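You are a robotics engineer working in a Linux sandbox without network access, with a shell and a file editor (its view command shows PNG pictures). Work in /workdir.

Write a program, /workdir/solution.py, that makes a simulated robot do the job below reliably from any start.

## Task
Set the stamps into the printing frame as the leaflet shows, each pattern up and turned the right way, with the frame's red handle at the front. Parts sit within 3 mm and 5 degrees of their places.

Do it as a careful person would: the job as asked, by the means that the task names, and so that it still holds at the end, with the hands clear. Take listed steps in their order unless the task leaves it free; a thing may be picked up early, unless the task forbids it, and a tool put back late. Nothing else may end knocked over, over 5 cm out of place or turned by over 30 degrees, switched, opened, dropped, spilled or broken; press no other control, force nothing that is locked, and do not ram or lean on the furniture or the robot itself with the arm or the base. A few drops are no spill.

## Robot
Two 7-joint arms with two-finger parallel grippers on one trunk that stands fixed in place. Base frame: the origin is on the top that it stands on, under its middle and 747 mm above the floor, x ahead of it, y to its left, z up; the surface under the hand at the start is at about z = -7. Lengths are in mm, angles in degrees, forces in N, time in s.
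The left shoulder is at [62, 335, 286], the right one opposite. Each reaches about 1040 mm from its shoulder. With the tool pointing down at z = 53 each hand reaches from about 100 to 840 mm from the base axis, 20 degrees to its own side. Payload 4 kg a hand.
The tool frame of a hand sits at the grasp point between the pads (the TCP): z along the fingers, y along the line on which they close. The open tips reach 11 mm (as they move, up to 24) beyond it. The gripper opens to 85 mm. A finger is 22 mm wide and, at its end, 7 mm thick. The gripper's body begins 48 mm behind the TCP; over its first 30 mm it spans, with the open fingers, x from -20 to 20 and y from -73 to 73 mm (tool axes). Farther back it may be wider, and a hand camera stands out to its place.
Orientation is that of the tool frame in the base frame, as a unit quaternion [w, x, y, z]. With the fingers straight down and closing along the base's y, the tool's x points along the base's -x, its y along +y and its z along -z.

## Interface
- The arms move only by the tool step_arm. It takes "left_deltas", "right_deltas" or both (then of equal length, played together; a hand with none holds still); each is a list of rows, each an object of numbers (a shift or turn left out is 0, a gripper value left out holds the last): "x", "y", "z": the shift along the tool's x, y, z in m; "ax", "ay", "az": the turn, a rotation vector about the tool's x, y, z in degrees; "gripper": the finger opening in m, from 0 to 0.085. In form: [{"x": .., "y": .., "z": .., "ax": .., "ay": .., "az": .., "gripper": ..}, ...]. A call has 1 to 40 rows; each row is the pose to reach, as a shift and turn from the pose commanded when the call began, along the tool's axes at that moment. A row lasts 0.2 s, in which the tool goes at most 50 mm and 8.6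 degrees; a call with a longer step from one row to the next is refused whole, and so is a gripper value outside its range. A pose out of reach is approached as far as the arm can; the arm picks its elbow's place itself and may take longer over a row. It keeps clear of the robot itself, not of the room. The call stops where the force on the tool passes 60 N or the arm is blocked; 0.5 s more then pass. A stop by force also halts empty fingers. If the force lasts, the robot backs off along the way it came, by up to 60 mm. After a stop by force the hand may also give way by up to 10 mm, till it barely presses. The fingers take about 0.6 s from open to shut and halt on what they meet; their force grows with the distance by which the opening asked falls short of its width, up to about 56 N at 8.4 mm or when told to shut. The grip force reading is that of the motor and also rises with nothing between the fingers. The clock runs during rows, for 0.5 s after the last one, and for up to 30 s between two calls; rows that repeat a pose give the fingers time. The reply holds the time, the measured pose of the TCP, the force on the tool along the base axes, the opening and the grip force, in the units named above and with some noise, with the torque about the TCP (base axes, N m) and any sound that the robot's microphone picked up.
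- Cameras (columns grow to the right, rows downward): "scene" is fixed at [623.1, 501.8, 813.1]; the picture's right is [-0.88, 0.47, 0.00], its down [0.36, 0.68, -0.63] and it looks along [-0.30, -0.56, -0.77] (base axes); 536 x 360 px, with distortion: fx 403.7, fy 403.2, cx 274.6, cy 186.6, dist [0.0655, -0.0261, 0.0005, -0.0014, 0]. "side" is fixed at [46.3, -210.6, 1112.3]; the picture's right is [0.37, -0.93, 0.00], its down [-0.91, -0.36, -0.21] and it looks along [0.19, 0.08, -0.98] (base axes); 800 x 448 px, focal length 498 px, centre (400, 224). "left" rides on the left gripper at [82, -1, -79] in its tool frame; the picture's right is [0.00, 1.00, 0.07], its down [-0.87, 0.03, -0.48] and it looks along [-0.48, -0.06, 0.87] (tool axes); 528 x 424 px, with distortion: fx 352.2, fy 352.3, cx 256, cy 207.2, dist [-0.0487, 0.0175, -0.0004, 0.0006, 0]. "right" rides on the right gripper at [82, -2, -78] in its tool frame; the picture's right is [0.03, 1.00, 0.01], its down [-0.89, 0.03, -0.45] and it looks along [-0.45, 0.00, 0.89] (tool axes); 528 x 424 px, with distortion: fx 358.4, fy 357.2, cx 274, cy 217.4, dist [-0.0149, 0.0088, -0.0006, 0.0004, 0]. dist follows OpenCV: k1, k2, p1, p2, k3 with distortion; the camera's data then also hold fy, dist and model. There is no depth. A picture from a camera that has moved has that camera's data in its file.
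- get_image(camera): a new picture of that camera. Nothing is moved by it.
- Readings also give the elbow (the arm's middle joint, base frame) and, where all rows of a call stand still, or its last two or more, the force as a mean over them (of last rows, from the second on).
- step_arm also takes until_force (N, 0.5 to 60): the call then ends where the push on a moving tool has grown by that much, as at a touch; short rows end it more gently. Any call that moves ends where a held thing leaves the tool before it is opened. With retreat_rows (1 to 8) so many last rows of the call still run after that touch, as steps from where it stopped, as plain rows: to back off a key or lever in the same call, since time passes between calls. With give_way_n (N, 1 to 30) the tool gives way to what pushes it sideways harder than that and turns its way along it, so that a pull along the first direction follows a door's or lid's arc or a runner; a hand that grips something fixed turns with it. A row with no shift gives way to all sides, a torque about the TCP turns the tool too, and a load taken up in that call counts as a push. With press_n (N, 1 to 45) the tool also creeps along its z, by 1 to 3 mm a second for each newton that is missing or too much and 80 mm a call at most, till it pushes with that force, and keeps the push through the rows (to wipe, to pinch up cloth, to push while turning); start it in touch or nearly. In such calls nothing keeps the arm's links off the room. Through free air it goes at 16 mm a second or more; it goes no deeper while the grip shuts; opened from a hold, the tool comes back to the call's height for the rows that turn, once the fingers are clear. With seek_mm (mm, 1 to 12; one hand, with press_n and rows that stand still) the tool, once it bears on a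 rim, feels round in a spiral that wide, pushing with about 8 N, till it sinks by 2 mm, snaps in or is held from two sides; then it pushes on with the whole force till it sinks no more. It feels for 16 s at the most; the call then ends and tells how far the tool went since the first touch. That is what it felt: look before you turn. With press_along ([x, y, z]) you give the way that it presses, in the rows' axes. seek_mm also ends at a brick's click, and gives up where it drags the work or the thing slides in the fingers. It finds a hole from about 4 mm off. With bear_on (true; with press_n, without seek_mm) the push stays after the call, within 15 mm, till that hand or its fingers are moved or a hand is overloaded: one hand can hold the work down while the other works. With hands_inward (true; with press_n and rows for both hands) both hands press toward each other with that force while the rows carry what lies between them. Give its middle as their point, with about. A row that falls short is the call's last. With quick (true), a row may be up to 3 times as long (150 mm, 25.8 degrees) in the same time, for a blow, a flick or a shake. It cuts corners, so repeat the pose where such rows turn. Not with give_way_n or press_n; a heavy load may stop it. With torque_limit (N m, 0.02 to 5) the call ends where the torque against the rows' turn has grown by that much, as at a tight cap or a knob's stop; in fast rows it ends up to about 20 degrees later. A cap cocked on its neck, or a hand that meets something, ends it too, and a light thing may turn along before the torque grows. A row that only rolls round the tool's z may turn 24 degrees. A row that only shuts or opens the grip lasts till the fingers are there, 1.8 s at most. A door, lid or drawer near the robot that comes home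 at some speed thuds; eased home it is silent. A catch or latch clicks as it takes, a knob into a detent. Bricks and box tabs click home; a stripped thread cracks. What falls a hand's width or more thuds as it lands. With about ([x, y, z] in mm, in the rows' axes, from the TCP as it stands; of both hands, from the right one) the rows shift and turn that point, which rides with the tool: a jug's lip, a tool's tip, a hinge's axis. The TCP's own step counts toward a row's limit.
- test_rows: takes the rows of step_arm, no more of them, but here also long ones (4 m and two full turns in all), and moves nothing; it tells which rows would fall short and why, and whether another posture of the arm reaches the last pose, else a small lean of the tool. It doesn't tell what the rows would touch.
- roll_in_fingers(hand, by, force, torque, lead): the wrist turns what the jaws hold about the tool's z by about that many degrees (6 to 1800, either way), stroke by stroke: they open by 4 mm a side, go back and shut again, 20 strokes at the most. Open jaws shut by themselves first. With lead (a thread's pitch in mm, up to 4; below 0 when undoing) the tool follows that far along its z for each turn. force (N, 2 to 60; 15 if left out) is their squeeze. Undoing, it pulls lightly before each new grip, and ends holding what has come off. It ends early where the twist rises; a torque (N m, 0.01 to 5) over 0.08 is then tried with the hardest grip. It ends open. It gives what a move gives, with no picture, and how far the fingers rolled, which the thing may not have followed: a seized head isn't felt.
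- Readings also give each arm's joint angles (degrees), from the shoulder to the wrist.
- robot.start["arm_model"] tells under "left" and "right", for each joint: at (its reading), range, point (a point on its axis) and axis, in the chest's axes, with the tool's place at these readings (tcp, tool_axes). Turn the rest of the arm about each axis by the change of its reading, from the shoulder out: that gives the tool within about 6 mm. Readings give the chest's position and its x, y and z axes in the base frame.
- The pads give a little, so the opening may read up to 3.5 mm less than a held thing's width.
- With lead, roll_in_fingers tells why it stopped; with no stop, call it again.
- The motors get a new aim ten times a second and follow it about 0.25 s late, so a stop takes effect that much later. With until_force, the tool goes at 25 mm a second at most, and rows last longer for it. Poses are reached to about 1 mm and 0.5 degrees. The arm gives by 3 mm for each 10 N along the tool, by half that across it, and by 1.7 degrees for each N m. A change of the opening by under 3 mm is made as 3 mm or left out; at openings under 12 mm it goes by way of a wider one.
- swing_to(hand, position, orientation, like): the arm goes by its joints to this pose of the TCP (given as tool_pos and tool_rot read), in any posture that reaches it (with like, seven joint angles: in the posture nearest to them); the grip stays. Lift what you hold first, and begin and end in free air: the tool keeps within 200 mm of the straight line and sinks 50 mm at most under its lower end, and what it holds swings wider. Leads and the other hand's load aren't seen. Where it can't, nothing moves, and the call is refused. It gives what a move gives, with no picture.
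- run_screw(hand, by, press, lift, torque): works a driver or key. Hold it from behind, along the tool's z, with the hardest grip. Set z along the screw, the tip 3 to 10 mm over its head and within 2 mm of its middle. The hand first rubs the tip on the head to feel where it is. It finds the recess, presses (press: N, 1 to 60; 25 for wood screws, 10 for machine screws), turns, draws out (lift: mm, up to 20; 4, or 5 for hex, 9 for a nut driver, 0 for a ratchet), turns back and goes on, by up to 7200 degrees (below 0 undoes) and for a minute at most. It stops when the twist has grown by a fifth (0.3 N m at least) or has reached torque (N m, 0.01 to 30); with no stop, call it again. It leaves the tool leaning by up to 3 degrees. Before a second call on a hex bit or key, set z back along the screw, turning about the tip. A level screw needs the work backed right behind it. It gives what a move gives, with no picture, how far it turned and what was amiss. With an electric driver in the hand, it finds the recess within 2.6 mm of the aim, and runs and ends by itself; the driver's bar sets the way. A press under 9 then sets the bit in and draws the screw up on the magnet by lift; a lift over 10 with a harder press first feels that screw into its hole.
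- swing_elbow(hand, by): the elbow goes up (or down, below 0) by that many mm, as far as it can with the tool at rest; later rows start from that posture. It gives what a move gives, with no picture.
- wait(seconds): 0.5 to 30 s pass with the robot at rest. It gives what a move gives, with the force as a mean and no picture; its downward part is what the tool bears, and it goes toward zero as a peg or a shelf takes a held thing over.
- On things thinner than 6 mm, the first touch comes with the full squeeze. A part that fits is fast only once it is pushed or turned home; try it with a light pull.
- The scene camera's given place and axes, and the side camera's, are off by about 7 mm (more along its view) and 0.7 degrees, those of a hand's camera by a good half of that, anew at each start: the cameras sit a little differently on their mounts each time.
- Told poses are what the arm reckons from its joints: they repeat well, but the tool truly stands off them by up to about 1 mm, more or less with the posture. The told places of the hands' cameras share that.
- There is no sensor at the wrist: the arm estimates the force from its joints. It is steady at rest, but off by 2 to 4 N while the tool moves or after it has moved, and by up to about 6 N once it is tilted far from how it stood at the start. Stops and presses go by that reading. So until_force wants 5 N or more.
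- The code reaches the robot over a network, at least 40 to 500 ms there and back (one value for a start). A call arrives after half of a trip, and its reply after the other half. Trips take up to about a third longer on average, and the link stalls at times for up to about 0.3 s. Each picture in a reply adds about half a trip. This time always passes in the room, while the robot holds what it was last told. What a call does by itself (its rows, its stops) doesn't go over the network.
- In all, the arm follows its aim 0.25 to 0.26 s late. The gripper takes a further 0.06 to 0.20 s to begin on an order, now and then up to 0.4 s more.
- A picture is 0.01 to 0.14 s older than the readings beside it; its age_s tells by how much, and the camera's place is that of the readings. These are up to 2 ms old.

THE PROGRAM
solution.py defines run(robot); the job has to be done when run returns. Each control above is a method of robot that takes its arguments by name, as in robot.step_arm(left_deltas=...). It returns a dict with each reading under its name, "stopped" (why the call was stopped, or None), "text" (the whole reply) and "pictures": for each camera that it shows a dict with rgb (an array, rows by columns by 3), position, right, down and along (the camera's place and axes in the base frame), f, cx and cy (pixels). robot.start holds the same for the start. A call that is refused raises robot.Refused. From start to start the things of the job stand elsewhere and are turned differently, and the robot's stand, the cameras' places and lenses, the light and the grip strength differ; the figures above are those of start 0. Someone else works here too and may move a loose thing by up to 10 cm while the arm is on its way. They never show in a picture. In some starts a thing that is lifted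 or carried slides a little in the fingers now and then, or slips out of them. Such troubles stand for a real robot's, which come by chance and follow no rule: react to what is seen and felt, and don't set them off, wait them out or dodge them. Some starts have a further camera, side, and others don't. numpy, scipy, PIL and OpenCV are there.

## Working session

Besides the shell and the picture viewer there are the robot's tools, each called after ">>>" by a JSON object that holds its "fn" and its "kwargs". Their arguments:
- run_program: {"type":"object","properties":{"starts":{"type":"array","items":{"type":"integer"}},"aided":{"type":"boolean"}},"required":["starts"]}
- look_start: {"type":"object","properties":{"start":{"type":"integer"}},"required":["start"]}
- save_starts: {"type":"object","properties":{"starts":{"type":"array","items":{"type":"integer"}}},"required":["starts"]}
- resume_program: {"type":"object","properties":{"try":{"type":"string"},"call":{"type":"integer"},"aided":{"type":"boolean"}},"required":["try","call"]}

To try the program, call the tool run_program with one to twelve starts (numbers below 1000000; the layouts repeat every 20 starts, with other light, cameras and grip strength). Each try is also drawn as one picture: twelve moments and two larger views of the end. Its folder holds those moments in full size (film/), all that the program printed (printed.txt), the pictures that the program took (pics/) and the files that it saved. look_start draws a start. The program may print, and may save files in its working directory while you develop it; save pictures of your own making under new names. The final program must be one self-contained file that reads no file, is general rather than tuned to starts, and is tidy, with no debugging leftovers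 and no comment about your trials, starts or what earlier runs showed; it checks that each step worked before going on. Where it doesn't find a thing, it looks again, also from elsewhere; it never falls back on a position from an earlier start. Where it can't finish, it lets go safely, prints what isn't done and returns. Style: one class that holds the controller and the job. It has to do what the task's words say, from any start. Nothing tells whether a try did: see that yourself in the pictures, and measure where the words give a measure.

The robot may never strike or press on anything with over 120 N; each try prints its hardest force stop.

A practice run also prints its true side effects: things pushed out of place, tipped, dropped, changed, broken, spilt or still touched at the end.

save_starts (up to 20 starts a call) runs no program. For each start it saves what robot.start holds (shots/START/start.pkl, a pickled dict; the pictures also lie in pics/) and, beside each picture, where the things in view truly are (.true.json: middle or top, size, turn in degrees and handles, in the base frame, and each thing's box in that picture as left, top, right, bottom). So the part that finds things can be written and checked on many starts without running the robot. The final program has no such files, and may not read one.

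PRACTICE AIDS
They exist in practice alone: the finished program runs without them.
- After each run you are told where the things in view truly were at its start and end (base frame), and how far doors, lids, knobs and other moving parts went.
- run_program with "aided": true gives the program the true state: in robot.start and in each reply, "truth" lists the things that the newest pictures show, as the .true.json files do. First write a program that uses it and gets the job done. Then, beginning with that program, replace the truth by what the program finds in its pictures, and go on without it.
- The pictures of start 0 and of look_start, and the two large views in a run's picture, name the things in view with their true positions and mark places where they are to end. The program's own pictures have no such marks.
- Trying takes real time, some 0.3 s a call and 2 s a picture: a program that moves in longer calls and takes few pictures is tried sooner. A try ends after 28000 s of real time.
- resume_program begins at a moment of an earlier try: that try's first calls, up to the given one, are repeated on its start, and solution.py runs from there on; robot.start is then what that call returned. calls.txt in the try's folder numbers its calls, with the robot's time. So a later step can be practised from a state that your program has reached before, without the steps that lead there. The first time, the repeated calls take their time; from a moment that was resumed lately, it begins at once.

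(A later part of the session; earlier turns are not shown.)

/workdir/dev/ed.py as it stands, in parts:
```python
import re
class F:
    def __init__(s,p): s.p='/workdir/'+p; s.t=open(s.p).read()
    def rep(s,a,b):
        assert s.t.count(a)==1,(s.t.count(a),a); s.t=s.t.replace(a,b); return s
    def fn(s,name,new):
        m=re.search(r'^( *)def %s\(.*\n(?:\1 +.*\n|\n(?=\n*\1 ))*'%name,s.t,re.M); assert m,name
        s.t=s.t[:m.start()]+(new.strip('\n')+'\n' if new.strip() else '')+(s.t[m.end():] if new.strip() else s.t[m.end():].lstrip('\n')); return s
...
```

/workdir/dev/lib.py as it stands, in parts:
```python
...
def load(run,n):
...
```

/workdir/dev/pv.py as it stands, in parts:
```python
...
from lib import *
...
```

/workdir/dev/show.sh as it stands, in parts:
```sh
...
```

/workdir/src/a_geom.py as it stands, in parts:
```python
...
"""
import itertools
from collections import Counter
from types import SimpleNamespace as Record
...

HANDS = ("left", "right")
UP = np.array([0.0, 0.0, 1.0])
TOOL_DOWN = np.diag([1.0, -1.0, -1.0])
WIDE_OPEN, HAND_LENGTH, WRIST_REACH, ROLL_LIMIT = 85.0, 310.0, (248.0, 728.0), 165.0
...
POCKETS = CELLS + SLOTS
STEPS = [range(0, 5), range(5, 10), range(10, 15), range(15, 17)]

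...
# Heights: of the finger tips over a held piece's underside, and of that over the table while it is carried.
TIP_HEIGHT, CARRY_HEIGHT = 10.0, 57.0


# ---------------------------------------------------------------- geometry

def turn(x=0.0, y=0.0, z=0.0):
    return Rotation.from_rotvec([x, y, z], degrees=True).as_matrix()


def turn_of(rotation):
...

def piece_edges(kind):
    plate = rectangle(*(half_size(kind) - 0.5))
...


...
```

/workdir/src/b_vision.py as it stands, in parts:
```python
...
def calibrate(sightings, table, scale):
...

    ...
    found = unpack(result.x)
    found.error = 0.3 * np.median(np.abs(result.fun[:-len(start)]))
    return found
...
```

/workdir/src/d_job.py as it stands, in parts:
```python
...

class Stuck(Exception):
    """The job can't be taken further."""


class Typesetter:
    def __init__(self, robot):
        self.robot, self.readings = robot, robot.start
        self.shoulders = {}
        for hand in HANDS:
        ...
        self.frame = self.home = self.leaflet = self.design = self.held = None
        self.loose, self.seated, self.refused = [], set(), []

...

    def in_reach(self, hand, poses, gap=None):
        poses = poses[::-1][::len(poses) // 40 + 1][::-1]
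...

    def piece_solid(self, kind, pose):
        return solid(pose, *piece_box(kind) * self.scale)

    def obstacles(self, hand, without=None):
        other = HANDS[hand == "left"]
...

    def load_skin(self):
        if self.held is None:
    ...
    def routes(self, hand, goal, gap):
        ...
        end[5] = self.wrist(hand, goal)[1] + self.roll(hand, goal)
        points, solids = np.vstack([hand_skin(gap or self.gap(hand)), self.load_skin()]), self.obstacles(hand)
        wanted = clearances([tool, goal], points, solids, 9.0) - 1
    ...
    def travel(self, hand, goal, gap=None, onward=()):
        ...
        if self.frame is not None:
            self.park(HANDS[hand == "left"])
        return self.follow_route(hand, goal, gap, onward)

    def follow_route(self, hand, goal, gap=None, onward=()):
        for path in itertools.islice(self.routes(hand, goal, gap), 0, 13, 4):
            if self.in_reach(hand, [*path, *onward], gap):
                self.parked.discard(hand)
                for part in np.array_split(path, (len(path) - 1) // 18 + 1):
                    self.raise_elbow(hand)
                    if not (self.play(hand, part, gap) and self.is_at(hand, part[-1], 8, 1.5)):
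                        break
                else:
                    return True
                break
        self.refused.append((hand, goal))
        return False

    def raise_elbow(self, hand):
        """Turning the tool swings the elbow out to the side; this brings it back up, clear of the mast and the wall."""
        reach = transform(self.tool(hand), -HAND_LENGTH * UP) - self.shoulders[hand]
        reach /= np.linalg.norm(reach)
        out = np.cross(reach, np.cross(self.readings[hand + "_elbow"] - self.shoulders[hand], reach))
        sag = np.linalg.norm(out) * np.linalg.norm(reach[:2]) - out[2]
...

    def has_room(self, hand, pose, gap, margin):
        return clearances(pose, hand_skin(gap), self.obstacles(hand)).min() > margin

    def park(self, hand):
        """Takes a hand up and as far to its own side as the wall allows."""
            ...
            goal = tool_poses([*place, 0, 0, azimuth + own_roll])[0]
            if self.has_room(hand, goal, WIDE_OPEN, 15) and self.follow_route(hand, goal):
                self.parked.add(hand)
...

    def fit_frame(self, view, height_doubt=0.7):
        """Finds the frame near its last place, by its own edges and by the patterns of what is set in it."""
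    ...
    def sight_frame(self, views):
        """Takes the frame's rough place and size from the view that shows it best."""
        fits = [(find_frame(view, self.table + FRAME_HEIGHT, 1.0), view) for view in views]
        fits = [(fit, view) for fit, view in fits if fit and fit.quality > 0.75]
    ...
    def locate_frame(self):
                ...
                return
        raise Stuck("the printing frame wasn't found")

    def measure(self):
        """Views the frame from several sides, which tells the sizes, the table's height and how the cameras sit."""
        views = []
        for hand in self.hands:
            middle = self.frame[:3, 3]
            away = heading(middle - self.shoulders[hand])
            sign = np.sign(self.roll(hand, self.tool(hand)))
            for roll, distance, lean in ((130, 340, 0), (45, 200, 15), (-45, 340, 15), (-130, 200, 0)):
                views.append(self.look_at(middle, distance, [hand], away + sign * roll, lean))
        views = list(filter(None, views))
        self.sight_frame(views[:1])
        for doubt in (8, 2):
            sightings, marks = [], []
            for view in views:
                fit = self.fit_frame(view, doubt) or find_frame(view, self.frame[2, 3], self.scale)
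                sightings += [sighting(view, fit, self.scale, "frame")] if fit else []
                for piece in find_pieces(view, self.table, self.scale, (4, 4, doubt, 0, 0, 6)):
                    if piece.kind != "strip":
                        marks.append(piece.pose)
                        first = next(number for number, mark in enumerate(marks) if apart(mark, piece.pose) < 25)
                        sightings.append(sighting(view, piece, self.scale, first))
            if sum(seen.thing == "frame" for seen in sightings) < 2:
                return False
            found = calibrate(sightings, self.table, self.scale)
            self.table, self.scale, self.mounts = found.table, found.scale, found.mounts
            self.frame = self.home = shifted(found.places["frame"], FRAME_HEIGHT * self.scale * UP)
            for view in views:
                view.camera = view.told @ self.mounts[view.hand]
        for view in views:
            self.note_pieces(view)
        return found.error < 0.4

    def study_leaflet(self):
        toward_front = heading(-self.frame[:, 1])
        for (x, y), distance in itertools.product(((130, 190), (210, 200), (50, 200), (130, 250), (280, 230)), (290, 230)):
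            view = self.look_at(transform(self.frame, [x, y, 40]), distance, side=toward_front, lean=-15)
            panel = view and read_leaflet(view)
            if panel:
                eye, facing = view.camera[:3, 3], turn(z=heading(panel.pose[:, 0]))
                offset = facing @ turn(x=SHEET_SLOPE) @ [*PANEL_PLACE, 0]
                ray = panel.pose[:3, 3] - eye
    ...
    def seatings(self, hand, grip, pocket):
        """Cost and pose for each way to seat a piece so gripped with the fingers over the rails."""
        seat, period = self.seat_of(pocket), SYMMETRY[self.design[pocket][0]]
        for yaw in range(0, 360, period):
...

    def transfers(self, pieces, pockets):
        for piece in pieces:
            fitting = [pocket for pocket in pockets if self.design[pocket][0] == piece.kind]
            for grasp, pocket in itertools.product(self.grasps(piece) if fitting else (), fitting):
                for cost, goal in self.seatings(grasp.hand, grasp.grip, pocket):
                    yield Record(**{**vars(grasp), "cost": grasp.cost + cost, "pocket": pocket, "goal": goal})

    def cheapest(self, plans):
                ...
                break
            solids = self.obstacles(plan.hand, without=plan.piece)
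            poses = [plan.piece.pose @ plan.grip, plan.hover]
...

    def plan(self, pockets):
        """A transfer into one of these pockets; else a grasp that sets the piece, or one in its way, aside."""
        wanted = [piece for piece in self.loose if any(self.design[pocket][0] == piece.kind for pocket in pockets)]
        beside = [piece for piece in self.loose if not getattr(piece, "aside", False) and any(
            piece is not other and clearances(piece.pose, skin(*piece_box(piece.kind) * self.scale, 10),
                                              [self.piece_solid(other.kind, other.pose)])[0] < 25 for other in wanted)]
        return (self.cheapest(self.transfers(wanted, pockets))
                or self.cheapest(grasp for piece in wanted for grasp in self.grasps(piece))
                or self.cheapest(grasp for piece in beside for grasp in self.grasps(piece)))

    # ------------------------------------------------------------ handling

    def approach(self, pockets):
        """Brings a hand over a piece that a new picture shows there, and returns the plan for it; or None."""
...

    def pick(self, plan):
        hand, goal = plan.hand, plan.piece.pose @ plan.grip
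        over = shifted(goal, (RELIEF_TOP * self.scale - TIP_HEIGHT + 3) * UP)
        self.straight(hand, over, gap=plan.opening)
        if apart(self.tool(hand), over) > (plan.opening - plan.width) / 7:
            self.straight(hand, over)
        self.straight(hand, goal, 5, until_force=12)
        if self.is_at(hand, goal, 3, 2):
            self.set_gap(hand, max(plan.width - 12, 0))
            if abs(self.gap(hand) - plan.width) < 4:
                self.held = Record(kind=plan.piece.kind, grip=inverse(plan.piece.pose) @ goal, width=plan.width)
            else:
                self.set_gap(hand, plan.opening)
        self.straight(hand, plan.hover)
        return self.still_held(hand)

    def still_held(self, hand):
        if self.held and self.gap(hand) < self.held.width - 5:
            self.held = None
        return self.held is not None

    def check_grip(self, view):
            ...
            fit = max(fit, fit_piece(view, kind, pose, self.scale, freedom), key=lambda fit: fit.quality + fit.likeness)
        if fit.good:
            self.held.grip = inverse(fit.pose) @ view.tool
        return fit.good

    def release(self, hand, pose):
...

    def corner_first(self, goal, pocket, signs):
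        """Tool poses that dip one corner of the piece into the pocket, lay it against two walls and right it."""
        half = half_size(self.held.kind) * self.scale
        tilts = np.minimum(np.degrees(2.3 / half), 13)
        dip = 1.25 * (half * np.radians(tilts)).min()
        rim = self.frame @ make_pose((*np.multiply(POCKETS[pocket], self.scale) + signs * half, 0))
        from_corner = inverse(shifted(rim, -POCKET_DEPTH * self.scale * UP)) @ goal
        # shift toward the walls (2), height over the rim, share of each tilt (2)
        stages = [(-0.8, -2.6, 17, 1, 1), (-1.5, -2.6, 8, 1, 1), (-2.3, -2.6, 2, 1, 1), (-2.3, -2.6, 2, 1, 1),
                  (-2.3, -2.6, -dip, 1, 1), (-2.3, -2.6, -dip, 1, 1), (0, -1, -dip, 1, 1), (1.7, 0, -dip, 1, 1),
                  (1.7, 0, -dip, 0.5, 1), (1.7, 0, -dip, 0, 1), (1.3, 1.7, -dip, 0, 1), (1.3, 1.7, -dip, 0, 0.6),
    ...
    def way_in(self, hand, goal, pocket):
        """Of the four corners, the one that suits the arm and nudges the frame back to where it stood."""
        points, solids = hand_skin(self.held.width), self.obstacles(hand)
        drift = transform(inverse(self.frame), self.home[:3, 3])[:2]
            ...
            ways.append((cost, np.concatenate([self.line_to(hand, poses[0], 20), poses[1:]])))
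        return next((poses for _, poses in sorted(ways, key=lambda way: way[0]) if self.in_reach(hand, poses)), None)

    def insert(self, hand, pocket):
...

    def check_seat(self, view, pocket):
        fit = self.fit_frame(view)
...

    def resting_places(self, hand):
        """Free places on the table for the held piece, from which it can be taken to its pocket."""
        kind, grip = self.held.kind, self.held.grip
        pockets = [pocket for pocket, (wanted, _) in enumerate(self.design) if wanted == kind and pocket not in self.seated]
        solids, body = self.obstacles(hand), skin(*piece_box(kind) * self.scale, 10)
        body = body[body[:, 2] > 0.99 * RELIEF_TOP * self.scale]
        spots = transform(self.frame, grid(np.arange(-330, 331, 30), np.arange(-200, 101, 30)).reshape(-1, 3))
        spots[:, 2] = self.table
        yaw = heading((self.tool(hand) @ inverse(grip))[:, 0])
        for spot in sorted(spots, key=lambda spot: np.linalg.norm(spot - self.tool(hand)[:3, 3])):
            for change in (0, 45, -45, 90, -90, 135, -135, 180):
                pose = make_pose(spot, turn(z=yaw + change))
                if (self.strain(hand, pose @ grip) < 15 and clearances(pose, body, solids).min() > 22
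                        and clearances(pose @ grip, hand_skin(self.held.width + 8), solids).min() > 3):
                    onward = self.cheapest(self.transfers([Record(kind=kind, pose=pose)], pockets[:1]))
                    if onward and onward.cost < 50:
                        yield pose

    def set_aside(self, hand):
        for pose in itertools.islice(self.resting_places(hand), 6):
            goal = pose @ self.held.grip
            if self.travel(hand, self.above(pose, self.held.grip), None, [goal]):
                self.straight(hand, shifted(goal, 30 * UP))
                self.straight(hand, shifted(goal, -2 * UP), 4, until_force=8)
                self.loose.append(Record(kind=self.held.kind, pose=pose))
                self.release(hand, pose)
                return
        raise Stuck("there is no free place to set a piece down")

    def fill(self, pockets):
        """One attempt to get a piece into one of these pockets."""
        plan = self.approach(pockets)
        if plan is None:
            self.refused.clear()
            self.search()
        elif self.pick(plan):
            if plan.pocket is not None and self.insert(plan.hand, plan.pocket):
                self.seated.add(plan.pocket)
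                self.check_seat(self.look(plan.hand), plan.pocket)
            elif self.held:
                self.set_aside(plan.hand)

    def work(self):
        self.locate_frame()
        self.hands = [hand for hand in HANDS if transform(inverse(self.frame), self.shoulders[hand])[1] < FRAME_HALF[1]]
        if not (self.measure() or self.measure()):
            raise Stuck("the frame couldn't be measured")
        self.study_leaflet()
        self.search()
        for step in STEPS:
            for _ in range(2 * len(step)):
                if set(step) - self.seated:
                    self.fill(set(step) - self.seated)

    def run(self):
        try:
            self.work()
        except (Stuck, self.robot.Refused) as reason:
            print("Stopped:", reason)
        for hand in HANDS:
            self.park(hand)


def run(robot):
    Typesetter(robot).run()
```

```bash
cd /workdir && dev/show.sh 11 3 '.' 200 | sed -n '1,62p' | grep -vE 'plan' | cut -c1-175; dev/show.sh 11 3 'plan|frame|grip' 130 | sed -n '52,75p'; python dev/pv.py 11.3:56,58,52 11.13:75,70,72
```

```text
1: play t=6 right 13 (296.0 -407.0 334.2 | 92.5 tilt 0.0) err [-0.34 0.4 0.85 0.08 -0.08 -0.07] F [2.5, 0.1, 0.0] gap 85.1 j7 116.9 el [ 11. -285. 701.] 
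2: play t=10 right 13 (85.3 -618.8 415.7 | 5.0 tilt 0.0) err [ 0.02 -0.2 -0.5 -0. 0.11 0.04] F [2.4, 0.1, -0.1] gap 85.1 j7 89.7 el [ 49. -307. 706.] 
3: play t=12 left 8 (254.2 -59.5 270.3 | -180.0 tilt 0.0) err [-0.18 0.02 -0.48 0.34 -0.11 -0. ] F [-1.7, -0.4, 0.1] gap 85.1 j7 100.1 el [207. 237. 669.] 
4: look 1 left
5: play t=16 left 12 (253.4 -15.1 121.3 | -100.0 tilt 15.0) err [ 0.06 -0.26 0.31 -0.5 0.04 0.02] F [-1.4, -1.8, 0.6] gap 85.1 j7 45.9 el [210. 247. 670.] 
6: look 2 left
7: play t=20 left 12 (190.5 -72.2 262.2 | -20.0 tilt 15.0) err [-0.21 -0.58 0.4 0.25 0.26 -0.06] F [0.9, -1.1, -0.7] gap 85.1 j7 -68.6 el [ 81. 236. 695.] 
8: look 3 left
9: play t=23 left 12 (250.4 -112.1 133.6 | 60.0 tilt 0.0) err [ 0.74 0.33 -0.91 0.11 -0.2 0. ] F [-0.1, -0.8, 0.1] gap 85.1 j7 -117.8 el [122. 102. 634.] 
10: look 4 left
11: frame ('q 0.99 n 1077', ([ 0.01, 0. , -0.01, -0.02, -0.22, 0.01]))
12: frame ('q 0.95 n 931', ([-3.12, 1.15, -1.26, 0.17, -0.01, 0.01]))
13: frame ('q 0.98 n 1068', ([-4.23, -1.23, -0.74, 0.08, 0.06, 0.05]))
14: frame ('q 0.95 n 893', ([-2.19, -2.02, -0.84, -0.2 , 0.08, -0.03]))
15: frame ('q 0.99 n 1078', ([ 0.13, -0.01, 0.25, -0.04, -0.06, 0.02]))
16: frame ('q 0.95 n 930', ([-0.07, -0.05, -0.07, -0. , -0.01, -0.02]))
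17: frame ('q 0.98 n 1064', ([ 0.03, -0.01, -0.23, 0.05, -0.08, 0.02]))
18: frame ('q 0.95 n 894', ([-0.06, 0.07, 0.07, -0.03, 0. , -0.02]))
19:MEASURE True -4.030567293086567 0.9215727256021674 (259.4 -70.8 18.1 | -84.1 tilt 0.0) [([ 0.75, -1.57, 1.61, 0.06, 0.16, 0.13]), ([-0., 0., 0., -0., 0., 0.])]
20: play t=36 left 18 (347.1 -138.9 196.3 | -63.5 tilt 5.2) err [ 0.17 -0.21 0.16 -0.42 0.07 0.01] F [-1.2, 1.6, -0.3] gap 85.1 j7 -6.6 el [216. 135. 624.] 
21: play t=40 left 17 (437.8 -164.5 256.4 | -180.0 tilt 10.0) err [-0.02 -0.42 -0.35 0.24 0.13 -0.09] F [-1.3, -1.6, -0.5] gap 85.1 j7 107.9 el [290. 134. 579.] 
22: look 5 left
23:LEAFLET (477.4 -81.1 -4.0 | -84.8 tilt 0.0) in frame (32.8 215.8 -22.1 | -0.8 tilt 0.0) ch0 ch0 di0 ch180 ch180 cr0 ba0 do0 ba0 cr0 ba90 ch90 di0 ch90 ba90 st0 st0
24:SEARCH {'chevron': 3, 'cross': 1, 'bar': 2}
25: play t=46 left 10 (419.2 -221.3 238.0 | -120.0 tilt 28.0) err [ 0.7 -0.05 0.58 -0.05 -0.05 0.28] F [-1.1, -1.3, 1.9] gap 85.1 j7 65.0 el [348. 182. 554.] 
26: look 6 left
27: play t=49 left 6 (200.4 -244.1 238.0 | -120.0 tilt 28.0) err [-1.18 0.61 -0.32 0.04 -0.36 -0.15] F [0.5, -2.7, 0.0] gap 85.1 j7 46.7 el [252. 174. 626.] 
28: look 7 left
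29: play t=53 left 8 (82.9 15.1 238.0 | -120.0 tilt 28.0) err [ 0.07 0.37 0.88 0.22 -0.06 0.19] F [0.5, -0.4, 2.2] gap 85.1 j7 100.9 el [-41. 306. 694.] 
30: look 8 left
31: play t=56 left 7 (179.1 271.9 238.0 | -140.0 tilt 28.0) err [ 0.78 -0.74 -1.62 -0.7 0.47 0.03] F [-1.2, -0.8, 1.2] gap 85.1 j7 156.8 el [ 52. 332. 707.] 
32: look 9 left
33:SEARCHED {} 17
35: play t=61 left 14 (251.4 188.4 158.5 | -46.0 tilt 13.9) err [ 0.26 -0.09 -0.93 0.37 -0.29 -0.1 ] F [-1.9, 0.7, 1.9] gap 49.1 j7 30.3 el [133. 337. 700.] 
36: play t=64 left 13 (317.9 111.5 86.2 | 41.5 tilt 0.0) err [-0.27 -0.1 0.09 0.03 0.26 -0.1 ] F [-0.3, 0.3, 0.3] gap 49.1 j7 -79.1 el [197. 214. 667.] 
37: look 10 left
39: play t=66 left 3 (317.9 110.6 45.9 | 41.3 tilt 0.0) err [ 0.15 1.09 -0.07 0.07 0.15 0. ] F [-0.1, -1.4, 0.1] gap 49.1 j7 -78.3 el [227. 190. 646.] 
40: play t=68 left 4 (317.9 110.6 29.2 | 41.3 tilt 0.0) err [-0.65 -0.71 0.12 -0.17 -0.19 -0.11] F [-0.5, -0.8, -0.7] gap 49.1 j7 -78.3 el [238. 179. 636.] uf12 
41: play t=69 left 2 (317.2 109.9 29.3 | 41.2 tilt 0.3) err [ 1. 1. 0.4 0.04 -0.11 0. ] F [-1.1, -1.1, 0.0] gap 33.1 j7 -78.2 el [238. 179. 636.] 
42: play t=70 left 3 (317.9 110.6 86.2 | 41.3 tilt 0.0) err [-0.25 -0.51 -0.61 -0. 0. -0.11] F [-0.5, -1.4, -1.1] gap 33.1 j7 -78.7 el [196. 212. 666.] 
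43:PICK diamond
44: play t=75 left 18 (310.0 -65.5 86.2 | -84.1 tilt 0.0) err [ 0.13 -0.18 -0.41 0.24 0.09 0.14] F [0.8, 0.0, -0.2] gap 33.1 j7 2.8 el [280. 166. 604.] 
45: look 11 left
46: grip q 0.94 l 0.83 [-0.2 -0.01 -0.71 0.08 -0.03 0.08]
47: frame ('q 0.84 n 448', ([ 0.27, -0.07, 0.08, 0.25, -0.05, 0.03]))
48: play t=80 left 16 (310.4 -65.3 48.0 | -84.1 tilt 0.2) err [ 0.76 0.51 0.44 0.18 -0.15 0.27] F [0.6, 0.4, 0.5] gap 33.1 j7 1.2 el [288. 147. 589.] uf22 
49: play t=81 left 3 (311.2 -64.8 43.0 | -83.8 tilt 0.4) err [ 0.1 -0.6 1.34 -0.09 0.24 -0.16] F [0.7, 2.7, 5.1] gap 33.1 j7 1.2 el [290. 145. 586.] uf10 
50: play t=83 left 2 (311.3 -65.4 44.3 | -84.0 tilt 0.1) err [-0.1 0. 0. 0.01 -0.16 -0. ] F [0.3, 0.3, 0.3] gap 41.9 j7 1.2 el [289. 145. 586.] 
51: play t=84 left 3 (311.2 -65.4 86.9 | -84.0 tilt 0.3) err [-0.4 0.3 -2.02 -0.16 -0.01 -0. ] F [0.8, -1.2, 0.8] gap 41.9 j7 3.3 el [277. 165. 606.] 
52:INSERT 2 held False
53: look 12 left
54: frame ('q 0.86 n 480', ([-0.81, 1.71, 0.27, -0.01, 0. , 0.17]))
55:SEAT 2 q 0.95 l 0.95 [ 1.28 -0.35 0.43 -0.23 -0.86 -0.07]
57: play t=87 left 5 (343.3 -252.8 86.2 | -58.1 tilt 0.0) err [ 0.58 -0.54 0.79 0.16 0.04 -0.08] F [0.1, -1.1, -1.1] gap 48.8 j7 -15.5 el [267. 33. 500.] 
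58: look 13 left
60: play t=89 left 3 (343.4 -253.2 45.7 | -58.3 tilt 0.0) err [-0.27 0.16 -0.3 0.21 0.14 0.15] F [-1.2, -0.7, 1.5] gap 48.8 j7 -16.1 el [272. 24. 482.] 
61: play t=91 left 4 (343.4 -253.2 29.0 | -58.3 tilt 0.0) err [-0.27 0.76 -0.12 -0.37 -0.19 -0.26] F [-1.0, -0.8, 0.2] gap 48.8 j7 -16.2 el [274. 23. 478.] uf12 
62: play t=93 left 2 (343.1 -252.4 28.9 | -58.6 tilt 0.4) err [-0.1 -1.1 0.4 0. 0. 0. ] F [-0.3, -1.0, 2.1] gap 33.1 j7 -16.2 el [274. 22. 477.] 
216: frame ('q 0.83 n 431', ([-0.45, 1.15, 0.1 , -0.04, -0.01, 0.13]))
218: plan ('cross', '(154.7 -401.6 -4.0 | 46.5 tilt 0.0)', 'left', 'pocket', 9, 'cost 24', 'spare 16', '(3.6 -0.0 34.8 | 180.0 til
224: plan ('cross', '(190.7 162.4 -3.9 | 73.2 tilt 0.0)', 'left', 'pocket', 9, 'cost 31', 'spare 16', '(-3.6 0.0 34.8 | 0.0 tilt 1
228: plan ('cross', '(190.5 162.3 -4.0 | 73.1 tilt 0.0)', 'left', 'pocket', 9, 'cost 15', 'spare 16', '(-3.6 0.0 34.8 | 0.0 tilt 1
237: grip q 0.94 l 0.93 [ 0.63 0.02 0.16 0. -0.5 0.07]
238: frame ('q 0.89 n 199', ([-1.36, -0.7 , 0.19, 0.09, 0.19, 0.06]))
245: frame ('q 0.85 n 196', ([ 1.24, 0.45, -0.18, -0.01, 0.05, 0.12]))
247: plan ('cross', '(190.5 162.3 -4.0 | 73.1 tilt 0.0)', 'left', 'pocket', 5, 'cost 32', 'spare 16', '(-3.6 0.0 34.8 | 0.0 tilt 1
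251: plan ('cross', '(154.7 -401.6 -4.0 | 46.5 tilt 0.0)', 'left', 'pocket', 5, 'cost 44', 'spare 16', '(3.6 0.0 34.8 | 0.0 tilt 1
257: plan ('cross', '(154.7 -401.6 -4.0 | 46.5 tilt 0.0)', 'left', 'pocket', 5, 'cost 45', 'spare 16', '(7.1 -0.0 35.3 | 180.0 til
261: plan ('cross', '(155.0 -401.8 -4.0 | 46.4 tilt 0.0)', 'left', 'pocket', 5, 'cost 17', 'spare 16', '(7.1 -0.0 35.3 | 180.0 til
269: grip q 1.00 l 0.97 [-0.49 -0.06 -6.06 -0.06 -1.21 0.26]
270: frame ('q 0.91 n 496', ([ 0.08, 0.61, 0.01, -0.11, -0.16, -0.06]))
277: frame ('q 0.92 n 547', ([ 1.86, 1.74, -0.09, -0.07, -0. , -0.61]))
279: plan ('diamond', '(317.9 110.6 -4.1 | 41.3 tilt 0.0)', 'left', 'pocket', 12, 'cost 3', 'spare 16', '(0.0 0.0 33.2 | 0.0 tilt 
283: plan ('chevron', '(336.9 -353.6 -4.3 | -168.0 tilt 0.0)', 'right', 'pocket', 11, 'cost 24', 'spare 16', '(0.0 0.0 33.2 | 90.0
287: plan ('chevron', '(338.8 -357.5 -5.5 | -168.9 tilt 0.0)', 'right', 'pocket', 11, 'cost -10', 'spare 16', '(0.0 0.0 33.2 | 90.
294: plan ('chevron', '(338.8 -357.5 -5.5 | -168.9 tilt 0.0)', 'right', 'pocket', 11, 'cost -10', 'spare 16', '(0.0 0.0 33.2 | 90.
297: plan ('bar', '(244.6 233.0 -4.1 | 20.9 tilt 0.0)', 'right', 'pocket', 10, 'cost 16', 'spare 16', '(0.0 0.0 33.2 | 90.0 tilt 0
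301: plan ('bar', '(241.6 235.7 -5.3 | 20.5 tilt 0.0)', 'right', 'pocket', 10, 'cost -14', 'spare 16', '(0.0 0.0 33.2 | 90.0 tilt 
310: grip q 0.93 l 0.83 [ 0.13 -2.82 -4.58 -0.51 -0.01 -0.03]
311: frame ('q 0.74 n 154', ([-0.63, -2.3 , -2.67, 0.38, -0.71, -0.36]))
318: frame ('q 0.89 n 244', ([-1.69, -2.92, -2.32, -0.2 , 0.55, 0.13]))
320: plan ('chevron', '(170.2 84.5 -4.3 | -144.9 tilt 0.0)', 'right', 'pocket', 11, 'cost 4', 'spare 16', '(0.0 0.0 33.2 | 90.0 ti
```

View /workdir/tmp/pv.png

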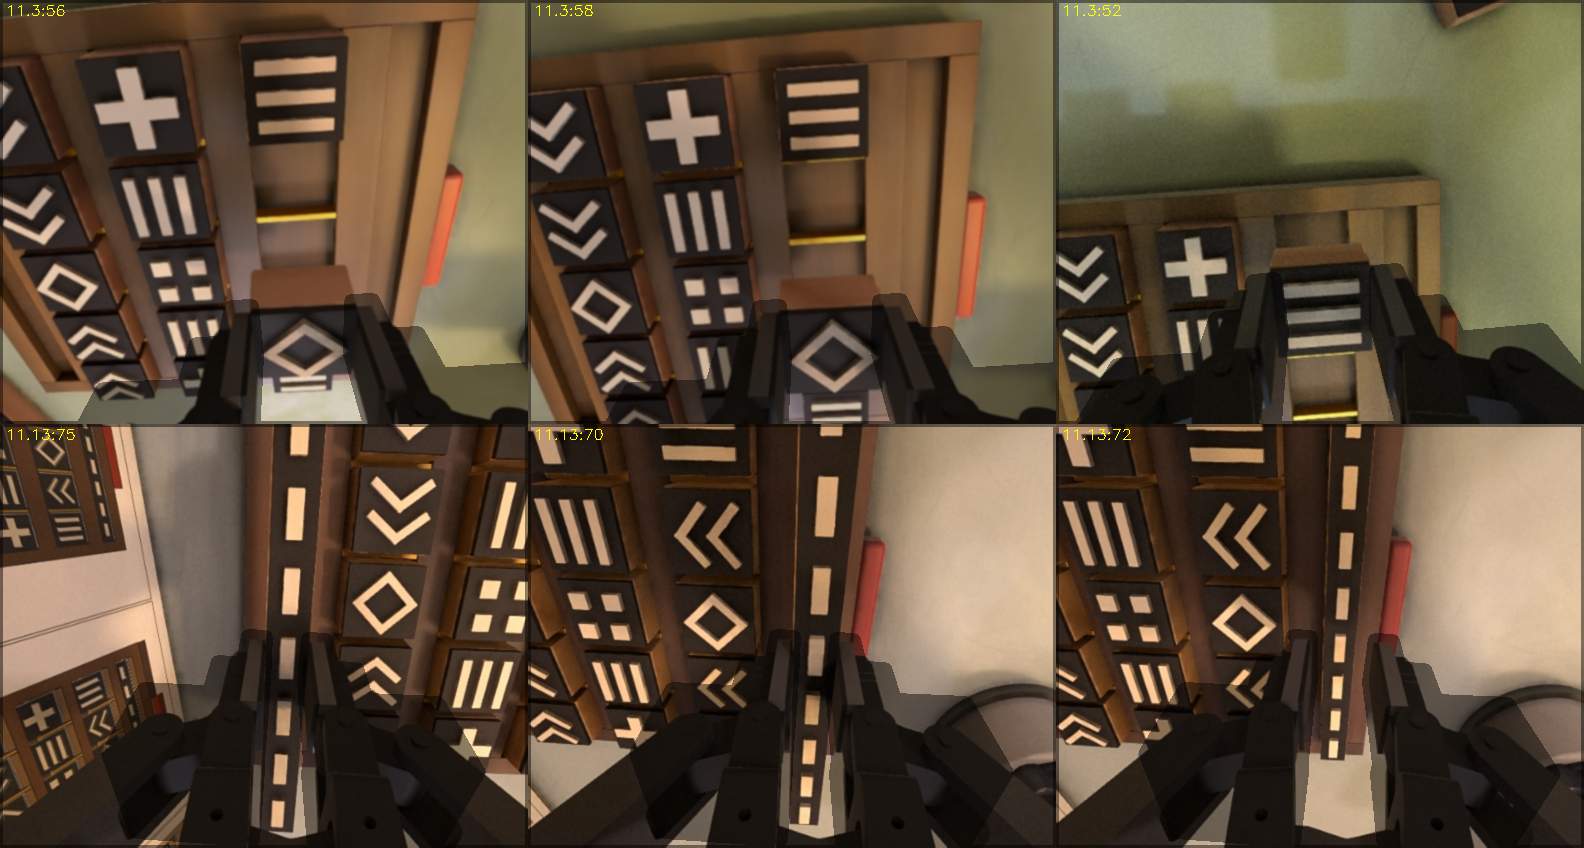

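```bash
cd /workdir && cat > dev/t14.py <<'E'
from lib import *
job,view=load('11.3',56)
kind,pose=job.held.kind,view.tool@inverse(job.held.grip)
across=np.round(np.abs(job.held.grip[:3,1])); print(across)
freedom=np.r_[np.where(across,0.7,3),np.where(across,4,0.3)]
ims=[]
for dz in (0,-4,-8,-12,-16):
  for dx in (-4,0,4):
    f=fit_piece(view,kind,pose@make_pose((dx,0,dz)),job.scale,freedom)
    print(dx,dz,'%.2f %.2f'%(f.quality,f.likeness),dd(inverse(pose)@f.pose))
steps = lattice(np.r_[11 * (1 - across), 21 * across], np.r_[11 * (1 - across), 7 * across].astype(int))
p=search_edges(view,EDGES[kind],pose,job.scale,steps,0.6); print(dd(inverse(pose)@p))
E
cd dev && python t14.py; cd ..; for s in 3 13; do dev/show.sh 11 $s 'grip' 100 | awk '{printf "%s; ", $0} END {print ""}' | sed 's/grip q//g'; done; dev/show.sh 11 3 '.' 200 | sed -n '287,296p'
```

```text
[0. 1. 0.]
-4 0 0.89 0.64 [ 0.25 -0.03 -0.87  0.03  0.53 -0.  ]
0 0 0.89 0.65 [ 0.5  -0.02 -0.71  0.03  0.41 -0.  ]
4 0 0.89 0.65 [ 0.72 -0.01 -0.57  0.03  0.26  0.  ]
-4 -4 0.89 0.64 [ 0.08 -0.03 -0.99  0.05  0.62  0.01]
0 -4 0.89 0.64 [ 0.28 -0.03 -0.86  0.04  0.51  0.01]
4 -4 0.30 0.00 [ 2.45 -0.39 -6.24  0.    2.92  0.01]
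-4 -8 0.89 0.64 [-0.05 -0.03 -1.08  0.05  0.66  0.02]
0 -8 0.30 0.00 [ 1.07 -0.51 -7.68  0.02  2.54  0.01]
4 -8 0.29 0.00 [ 1.39 -0.57 -8.14 -0.01  0.94 -0.02]
-4 -12 0.27 0.00 [ -1.63  -0.61 -10.6    0.06   1.65  -0.  ]
0 -12 0.27 0.00 [-0.04 -0.5  -9.37  0.05  1.14 -0.04]
4 -12 0.15 0.00 [  5.69   0.01 -11.64  -0.02   2.44  -0.01]
-4 -16 0.20 0.00 [ -3.58  -0.12 -14.72  -0.01  -1.78  -0.01]
0 -16 0.16 0.00 [  0.05   0.82 -16.68  -0.03   0.9   -0.02]
4 -16 0.17 0.00 [  4.35   0.28 -15.18   0.01   1.43   0.03]
[-0.  0. -1.  0.  0.  0.]
46:  0.94 l 0.83 [-0.2 -0.01 -0.71 0.08 -0.03 0.08]; 67:  0.92 l 0.78 [ 0.17 -0.03 -0.3 0.07 -0.07 0.06]; 92:  0.90 l 0.79 [-0.78 -0.03 0. 0. -0.13 0.01]; 119:  0.83 l 0.85 [ 0.55 0.04 -0.27 -0.01 0.03 0.01]; 140:  0.90 l 0.86 [-0.17 0.03 -0.87 -0.04 0.53 0.04]; 161:  0.93 l 0.82 [ 0.44 -0.01 -0.35 0.03 0.76 0.04]; 185:  0.91 l 0.89 [-0.11 -0.05 -0.51 0.02 0.15 0.1 ]; 208:  0.92 l 0.86 [-0.82 -0.01 -0.64 -0.04 -0.04 -0.01]; 237:  0.94 l 0.93 [ 0.63 0.02 0.16 0. -0.5 0.07]; 269:  1.00 l 0.97 [-0.49 -0.06 -6.06 -0.06 -1.21 0.26]; 310:  0.93 l 0.83 [ 0.13 -2.82 -4.58 -0.51 -0.01 -0.03]; 351:  0.94 l 0.88 [-0.97 0.62 -5.41 2.5 -0.09 -0.02]; 425:  0.94 l 0.86 [-0.74 -0.03 0.24 0.03 0.28 0. ]; 445:  0.88 l 0.88 [ 0. 0.93 0.18 0.69 0.03 -0.03]; 465:  0.90 l 0.86 [-0.02 1.16 -1.31 -0.3 -0.03 0.03]; 485:  0.94 l 0.87 [ 0.03 1.29 0.14 0.57 -0.01 0. ]; 505:  0.93 l 0.88 [ 0.03 0.86 0.33 0.55 0.02 -0.01]; 525:  0.90 l 0.86 [-0.01 -0.52 -0.99 -0.19 -0.08 0.06]; 545:  0.96 l 0.92 [ 0.15 -0.06 -2.45 -0.04 -0.02 0.07]; 552:  0.96 l 0.92 [-0.48 -0.01 0.32 -0.07 1.59 0.04]; 559:  0.96 l 0.91 [-0.38 -0.04 0.05 -0.06 1.21 -0.05]; 585:  0.97 l 0.91 [-2.19 1.77 -6.05 -0.12 -1.04 -0.32]; 606:  0.97 l 0.90 [ 1.83 -1.76 -4.24 0.1 0.14 -0.28]; 
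70:  0.96 l 0.89 [-0.11 0.15 -0.34 0.04 0.28 -0.02]; 91:  1.00 l 0.85 [ 0.02 -0.17 -0.71 0.01 -0.75 -0.01]; 120:  1.00 l 0.89 [ 0.11 0.18 -0.69 0.05 0.3 -0.04]; 145:  0.90 l 0.90 [-0.24 -0.19 -1.13 0.08 -0.01 0.04]; 167:  0.90 l 0.91 [ 0.56 0.25 -0.2 -0.03 0.25 0.01]; 188:  0.97 l 0.92 [-0.42 -0.07 -0.62 0.04 0.23 0.08]; 209:  0.98 l 0.85 [ 0.08 0.55 -0.32 0.42 -0.07 -0.04]; 231:  0.86 l 0.91 [-0.37 0.1 -0.69 -0.02 0.05 0.05]; 252:  0.99 l 0.81 [ 0.51 -0.14 -1.38 -0.04 -0.36 0.01]; 276:  0.96 l 0.88 [ 0.24 -0.1 0.49 0.03 0.25 0.01]; 305:  0.92 l 0.93 [ 0.3 -0.04 -1.28 -0.04 -0.02 -0.12]; 336:  0.96 l 0.89 [ 0. 0.06 -1.05 -0.02 -0.26 0.02]; 360:  0.90 l 0.93 [-0.09 -0.17 -0.69 0.01 -0.01 0. ]; 386:  0.96 l 0.94 [-0.15 0.05 -1.62 0.03 -0.03 0.09]; 422:  0.93 l 0.88 [-0.13 -0.3 -0.39 0.3 -0.08 0.05]; 446:  1.00 l 0.88 [-0.11 -0.06 -0.7 0.06 0.08 0.19]; 453:  1.00 l 0.88 [-0.07 0.02 0.06 0.05 0.21 -0.06]; 477:  0.99 l 0.92 [-0.05 -0.07 -0.64 -0.06 -0.27 0.1 ]; 499:  1.00 l 0.92 [ 0.05 0.08 -1.16 0.07 0.3 0.15]; 519:  1.00 l 0.89 [-0.21 -0.04 -0.87 -0.06 0.07 0.13]; 
287: plan ('chevron', '(338.8 -357.5 -5.5 | -168.9 tilt 0.0)', 'right', 'pocket', 11, 'cost -10', 'spare 16', '(0.0 0.0 33.2 | 90.0 tilt 0.0)') 0.2s
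288: play t=357 right 3 (338.8 -357.5 44.5 | -78.9 tilt 0.0) err [ 0.11 -0.45 0.34 -0.02 0.16 -0.06] F [-0.3, -0.6, 3.9] gap 49.1 j7 -82.6 el [ 254. -369. 657.] 
289: play t=358 right 4 (338.8 -357.5 27.8 | -78.9 tilt 0.0) err [-0.49 0.55 0.52 -0.09 0.07 -0.06] F [-0.3, 0.4, 1.9] gap 49.1 j7 -83.1 el [ 275. -367. 646.] uf12 
290: play t=360 right 2 (338.3 -357.0 28.3 | -79.0 tilt 0.1) err [0. 0. 0. 0. 0. 0.] F [-0.3, 0.3, 1.9] gap 21.2 j7 -83.1 el [ 275. -367. 646.] 
291: play t=361 right 2 (338.3 -357.0 28.3 | -79.0 tilt 0.1) err [0. 0. 0. 0. 0. 0.] F [-0.3, 0.4, 1.8] gap 49.1 j7 -83.1 el [ 275. -367. 646.] 
292: play t=362 right 3 (338.8 -357.5 86.2 | -78.9 tilt 0.0) err [ 0.51 -0.55 -0.21 -0.16 -0.02 -0.06] F [0.5, 1.1, -0.7] gap 49.1 j7 -80.1 el [ 204. -366. 680.] 
293:PICKFAIL chevron
294: plan ('chevron', '(338.8 -357.5 -5.5 | -168.9 tilt 0.0)', 'right', 'pocket', 11, 'cost -10', 'spare 16', '(0.0 0.0 33.2 | 90.0 tilt 0.0)') 0.2s
295: play t=364 right 1 (338.8 -357.5 86.2 | -78.9 tilt 0.0) err [-0.29 0.05 0.39 0.35 -0.29 -0.06] F [0.6, -0.2, 0.3] gap 49.1 j7 -79.2 el [ 202. -368. 680.] 
296: look 46 right
```

```bash
cd /workdir/dev && python - <<'E'
from ed import F
f=F('src/a_geom.py')
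f.fn('piece_edges','''
def relief_edges(kind, z, step, yaw=0, place=(0, 0), slack=0.0):
    lines = [line @ turn(z=yaw)[:2, :2].T + place for line in relief(kind)]
    return np.vstack([edges(line, z, step, side, 1, wall, slack) for line in lines for side, wall in ((-1, 0), (1, 1.5))])


def piece_edges(kind):
    plate = rectangle(*(half_size(kind) - 0.5))
    return np.vstack([edges(plate, PLATE_TOP, 3, side=-1, bright=-1), edges(plate, WOOD_TOP, 3, side=1, bright=-1),
                      edges(rectangle(*half_size(kind)), 1.2, 3, side=1, slack=0.2),
                      relief_edges(kind, RELIEF_TOP, 2.5)])
''').save()

f=F('src/b_vision.py')
f.fn('find_pieces','''
def piece_guesses(view, floor, scale):
    """Kind and rough pose of what looks like a piece that lies pattern up at about this height."""
    cell, rise = 1.5, (RELIEF_TOP - 0.5) * scale
    points, pixels, seen = plan_view(view, floor + rise, cell * scale)
    blur = 0.4 * cell * view.focal[0] / (view.camera[2, 3] - floor)
    grey = np.sqrt(sample(cv2.GaussianBlur(view.grey, None, blur), pixels))
    return [(kind, make_pose(place - rise * UP, turn(z=yaw))) for kind, place, yaw
            in strip_guesses(view, points, grey, seen, cell, scale) + stamp_guesses(points, grey, seen, cell)]


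def find_pieces(view, floor, scale, freedom=(4, 4, 0.5, 0, 0, 6)):
    """The pieces that lie flat and pattern up at this height."""
    pieces = []
    for kind, pose in piece_guesses(view, floor, scale):
        if all(apart(pose, other.pose) > 22 * scale for other in pieces):
            piece = fit_piece(view, kind, pose, scale, freedom)
            if piece.good:
                pieces.append(piece)
    return pieces


def fit_askew(view, kind, pose, scale):
    """Fits a piece whose face shows where this pose has it, but which may be tilted and nearer or farther."""
    face = make_pose(RELIEF_TOP * scale * UP)
    along = (-7, 0, 7) if kind == "strip" else (-22, 0, 22)
    fits = []
    for tilt in itertools.product((-22, 0, 22), along):
        fit = Record(pose=pose @ face @ make_pose(rotation=turn(*tilt)) @ inverse(face))
        for _ in range(2):
            fit = fit_piece(view, kind, fit.pose, scale, (8, 8, 8, 12, 12, 8), sunk=True)
        fits.append(fit)
    return max(fits, key=lambda fit: fit.quality + fit.likeness)
''')
f.fn('find_frame','''
def align_frame(view, model, pose, scale, size_doubt):
    """A frame's pose near this rough one at which its edges show best."""
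    sight = pose[:3, :3].T @ (view.camera[:3, 3] - pose[:3, 3])
    for spans, counts, blur in (((21, 21, size_doubt, 0, 0, 6), (7, 7, 4, 0, 0, 3), 2.0),
                                ((4, 4, size_doubt / 4, 0, 0, 2), (4, 4, 3, 0, 0, 3), 0.8)):
        steps = lattice(spans, counts)
        steps[:, :3] = steps[:, :3] * [1, 1, 0] + steps[:, 2:3] * sight
        pose = search_edges(view, model, pose, scale, steps, blur)
    return pose


def find_frame(view, top, scale):
    """The empty frame's fit, or None. Its distance from the camera is as uncertain as the scale."""
    fits = [fit_edges(view, FRAME_EDGES, align_frame(view, FRAME_EDGES, pose, scale, 0.12), scale, freedom)
            for pose in frame_guesses(view, top, scale)]
    for fit in sorted(fits, key=lambda fit: -fit.quality):
        if fit.quality < 0.68 or fit.shown < 0.4:
            continue
        ways = [fit.pose, fit.pose @ make_pose(rotation=turn(z=180))]
        redness = [handle_redness(view, way, scale) or 0 for way in ways]
        if max(redness) > 0.25:
            return fit_edges(view, FRAME_EDGES, ways[np.argmax(redness)], scale, freedom, (1.0,))
    return None
''').rep('''    fits = [fit_edges(view, FRAME_EDGES, align''','''    freedom = (5, 5, 8, 0.7, 0.7, 2)
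    fits = [fit_edges(view, FRAME_EDGES, align''').save()

f=F('src/d_job.py')
f.rep('''class Stuck(Exception):
    """The job can't be taken further."""


class Typesetter:
''','''class Typesetter:
    """Controls the arms and does the job. A RuntimeError tells that the job can't be taken further."""

''')
f.t=f.t.replace('raise Stuck(','raise RuntimeError(')
f.rep("self.loose, self.seated, self.refused = [], set(), []","self.loose, self.seated, self.refused, self.ground = [], set(), [], []")
f.fn('obstacles','''
    def arm_solids(self, hand):
        joints = [self.shoulders[hand], self.readings[hand + "_elbow"],
                  *transform(self.tool(hand), [[0, 0, -HAND_LENGTH], [0, 0, -40], [60, 0, -110]])]
        return [rod(start, end, radius) for start, end, radius in zip(joints, joints[1:], (50, 70, 70, 70))]

    def obstacles(self, without=None):
        """All that a hand has to keep clear of, but for the other arm."""
        solids = self.room() + MAST
        for shoulder in self.shoulders.values():
            foot = shoulder * [1, 1, 0]
            solids += [rod(foot, shoulder, 48), solid(make_pose(foot), (-50, -50, -20), (50, 50, 10))]
        if self.frame is not None:
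            x, y, z, half, out = np.array([*FRAME_HALF, FRAME_HEIGHT, HANDLE_HALF, HANDLE_OUT]) * self.scale
            solids += [solid(self.frame, (-x, -y, -z), (x, y, 0)),
                       solid(self.frame, (-half, -y - out, -z), (half, 0, 0)),
                       solid(np.eye(4), (-2000, -2000, -500), (2000, 2000, self.table))]
        pieces = self.seated_pieces(self.frame) + [piece for piece in self.loose if piece is not without]
        return solids + [self.piece_solid(piece) for piece in pieces]
''')
f.fn('piece_solid','''
    def piece_solid(self, piece):
        return solid(piece.pose, *piece_box(piece.kind) * self.scale)

    def piece_skin(self, kind):
        return skin(*piece_box(kind) * self.scale, 10)
''')
f.fn('load_skin','''
    def holds(self, hand):
        return self.held is not None and self.held.hand == hand

    def laden_skin(self, hand, gap):
        """Points on the hand and on what it holds; with no gap given, the opening stays as it is."""
        points = hand_skin(gap or self.gap(hand))
        if not self.holds(hand):
            return points
        return np.vstack([points, transform(inverse(self.held.grip), self.piece_skin(self.held.kind))])
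''')
f.rep("points, solids = np.vstack([hand_skin(gap or self.gap(hand)), self.load_skin()]), self.obstacles(hand)",
      "points, solids = self.laden_skin(hand, gap), self.obstacles() + self.arm_solids(OTHER_HAND[hand])")
f.rep('self.park(HANDS[hand == "left"])','self.park(OTHER_HAND[hand])')
f.fn('in_reach','''
    def rehearse(self, hand, poses, gap=None):
        """What the arm says of running through these poses."""
        poses = poses[::-1][::len(poses) // 40 + 1][::-1]
        return self.robot.test_rows(**self.rows(hand, poses, gap))["text"]
''')
f.fn('follow_route','''
    def follow_route(self, hand, goal, gap=None, onward=()):
        self.raise_elbow(hand)
        for path in itertools.islice(self.routes(hand, goal, gap), 0, 13, 4):
            verdict = self.rehearse(hand, [*path, *onward], gap)
            if "no clear posture" in verdict:
                break
            if "fall short" not in verdict:
                self.parked.discard(hand)
                if all(self.advance(hand, part, gap) for part in np.array_split(path, (len(path) - 1) // 18 + 1)):
                    return True
                break
        self.refused.append((hand, goal))
        return False

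    def advance(self, hand, poses, gap):
        self.raise_elbow(hand)
        return self.play(hand, poses, gap) and self.is_at(hand, poses[-1], 8, 1.5)
''')
f.fn('has_room','''
    def has_room(self, hand, pose, gap, margin):
        return clearances(pose, self.laden_skin(hand, gap), self.obstacles()).min() > margin
''')
f.rep("if self.has_room(hand, goal, WIDE_OPEN, 15) and","if self.has_room(hand, goal, None, 15) and")
f.fn('look_at','''
    def past_load(self, view):
        """The view with the held piece masked out."""
        if not self.holds(view.hand):
            return view
        return hiding(view, [transform(view.tool @ inverse(self.held.grip), self.piece_skin(self.held.kind))])

    def look_at(self, point, distance, hand=None, side=None, lean=15):
        """A view with this point in its middle, taken from that side if possible; None if no hand gets there."""
        hands, gap = ([self.held.hand], None) if self.held else ([hand] if hand else self.hands, WIDE_OPEN)
        options = []
        for hand, bearing, own_lean in itertools.product(hands, range(0, 360, 20), (-25, -10, 0, 15, 28)):
            pose = make_pose(rotation=turn(z=bearing) @ turn(y=-own_lean) @ TOOL_DOWN)
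            pose[:3, 3] = point - transform(pose @ self.brackets[hand], [0, -0.12 * distance, distance])
            wanted = tool_values(self.tool(hand))[5] if side is None else side
            cost = (self.strain(hand, pose) + abs(wrap(bearing - wanted)) * (0.05 if side is None else 0.5)
                    + 0.5 * abs(own_lean - lean) + 10 * (hand in self.parked))
            if np.isfinite(cost):
                options.append((cost, hand, pose))
        roomy = (option for option in sorted(options, key=lambda option: option[0]) if self.has_room(*option[1:], gap, 20))
        for _, hand, pose in itertools.islice(roomy, 20):
            if self.travel(hand, pose, gap):
                return self.past_load(self.look(hand))
        return None
''')
f.fn('seat_of','''
    def seat_in(self, frame, pocket):
        place = np.array([*POCKETS[pocket], -POCKET_DEPTH]) * self.scale
        return frame @ make_pose(place, turn(z=self.design[pocket][1]))

    def seated_pieces(self, frame):
        return [Record(kind=self.design[pocket][0], pose=self.seat_in(frame, pocket)) for pocket in self.seated]
''')
f.fn('fit_frame','''
    def fit_frame(self, view, pose, height_doubt=0.7):
        """Finds the frame near this pose, by its own edges and by the patterns of what is set in it; or None."""
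        covered = hiding(view, [transform(piece.pose, corners(*piece_box(piece.kind)) * self.scale)
                                for piece in self.seated_pieces(pose)], 2)
        points = transform(pose, FRAME_EDGES[:, :3] * self.scale)
        parts = [FRAME_EDGES[in_sight(covered, points) | ~in_sight(view, points)]]
        for pocket in self.seated:
            kind, yaw = self.design[pocket]
            parts.append(relief_edges(kind, RELIEF_TOP - POCKET_DEPTH, 5, yaw, POCKETS[pocket], slack=0.6))
        model, freedom = np.vstack(parts), (4, 4, height_doubt, 0.3, 0.3, 1.5)
        fit = fit_edges(view, model, pose, self.scale, freedom)
        if fit.quality < 0.8:
            pose = align_frame(view, model, pose, self.scale, height_doubt / 200)
            fit = max(fit, fit_edges(view, model, pose, self.scale, freedom), key=lambda fit: fit.quality)
        return fit if fit.quality > 0.65 and len(fit.points) > 80 else None

    def track_frame(self, view, afield=False):
        """Brings the frame's pose up to date with a view; afield, it is sought in all of the view."""
        top, yaw = self.table + FRAME_HEIGHT * self.scale, heading(self.frame[:, 0])
        poses = [make_pose((*self.frame[:2, 3], top), turn(z=yaw))]
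        for guess in frame_guesses(view, top, self.scale)[::2] if afield else ():
            poses.append(make_pose(guess[:3, 3], turn(z=yaw + wrap(heading(guess[:, 0]) - yaw, 90))))
        fit = max(filter(None, [self.fit_frame(view, pose) for pose in poses]), key=lambda fit: fit.quality, default=None)
        if fit:
            self.home = fit.pose if apart(fit.pose, self.frame) > 15 else self.home
            self.frame = fit.pose
        return bool(fit)

    def view_frame(self):
        """A view of the whole frame, wherever it stands by now."""
        for distance, side in ((310, None), (420, 0), (420, 120), (420, -120)):
            view = self.look_at(self.frame[:3, 3], distance, side=side)
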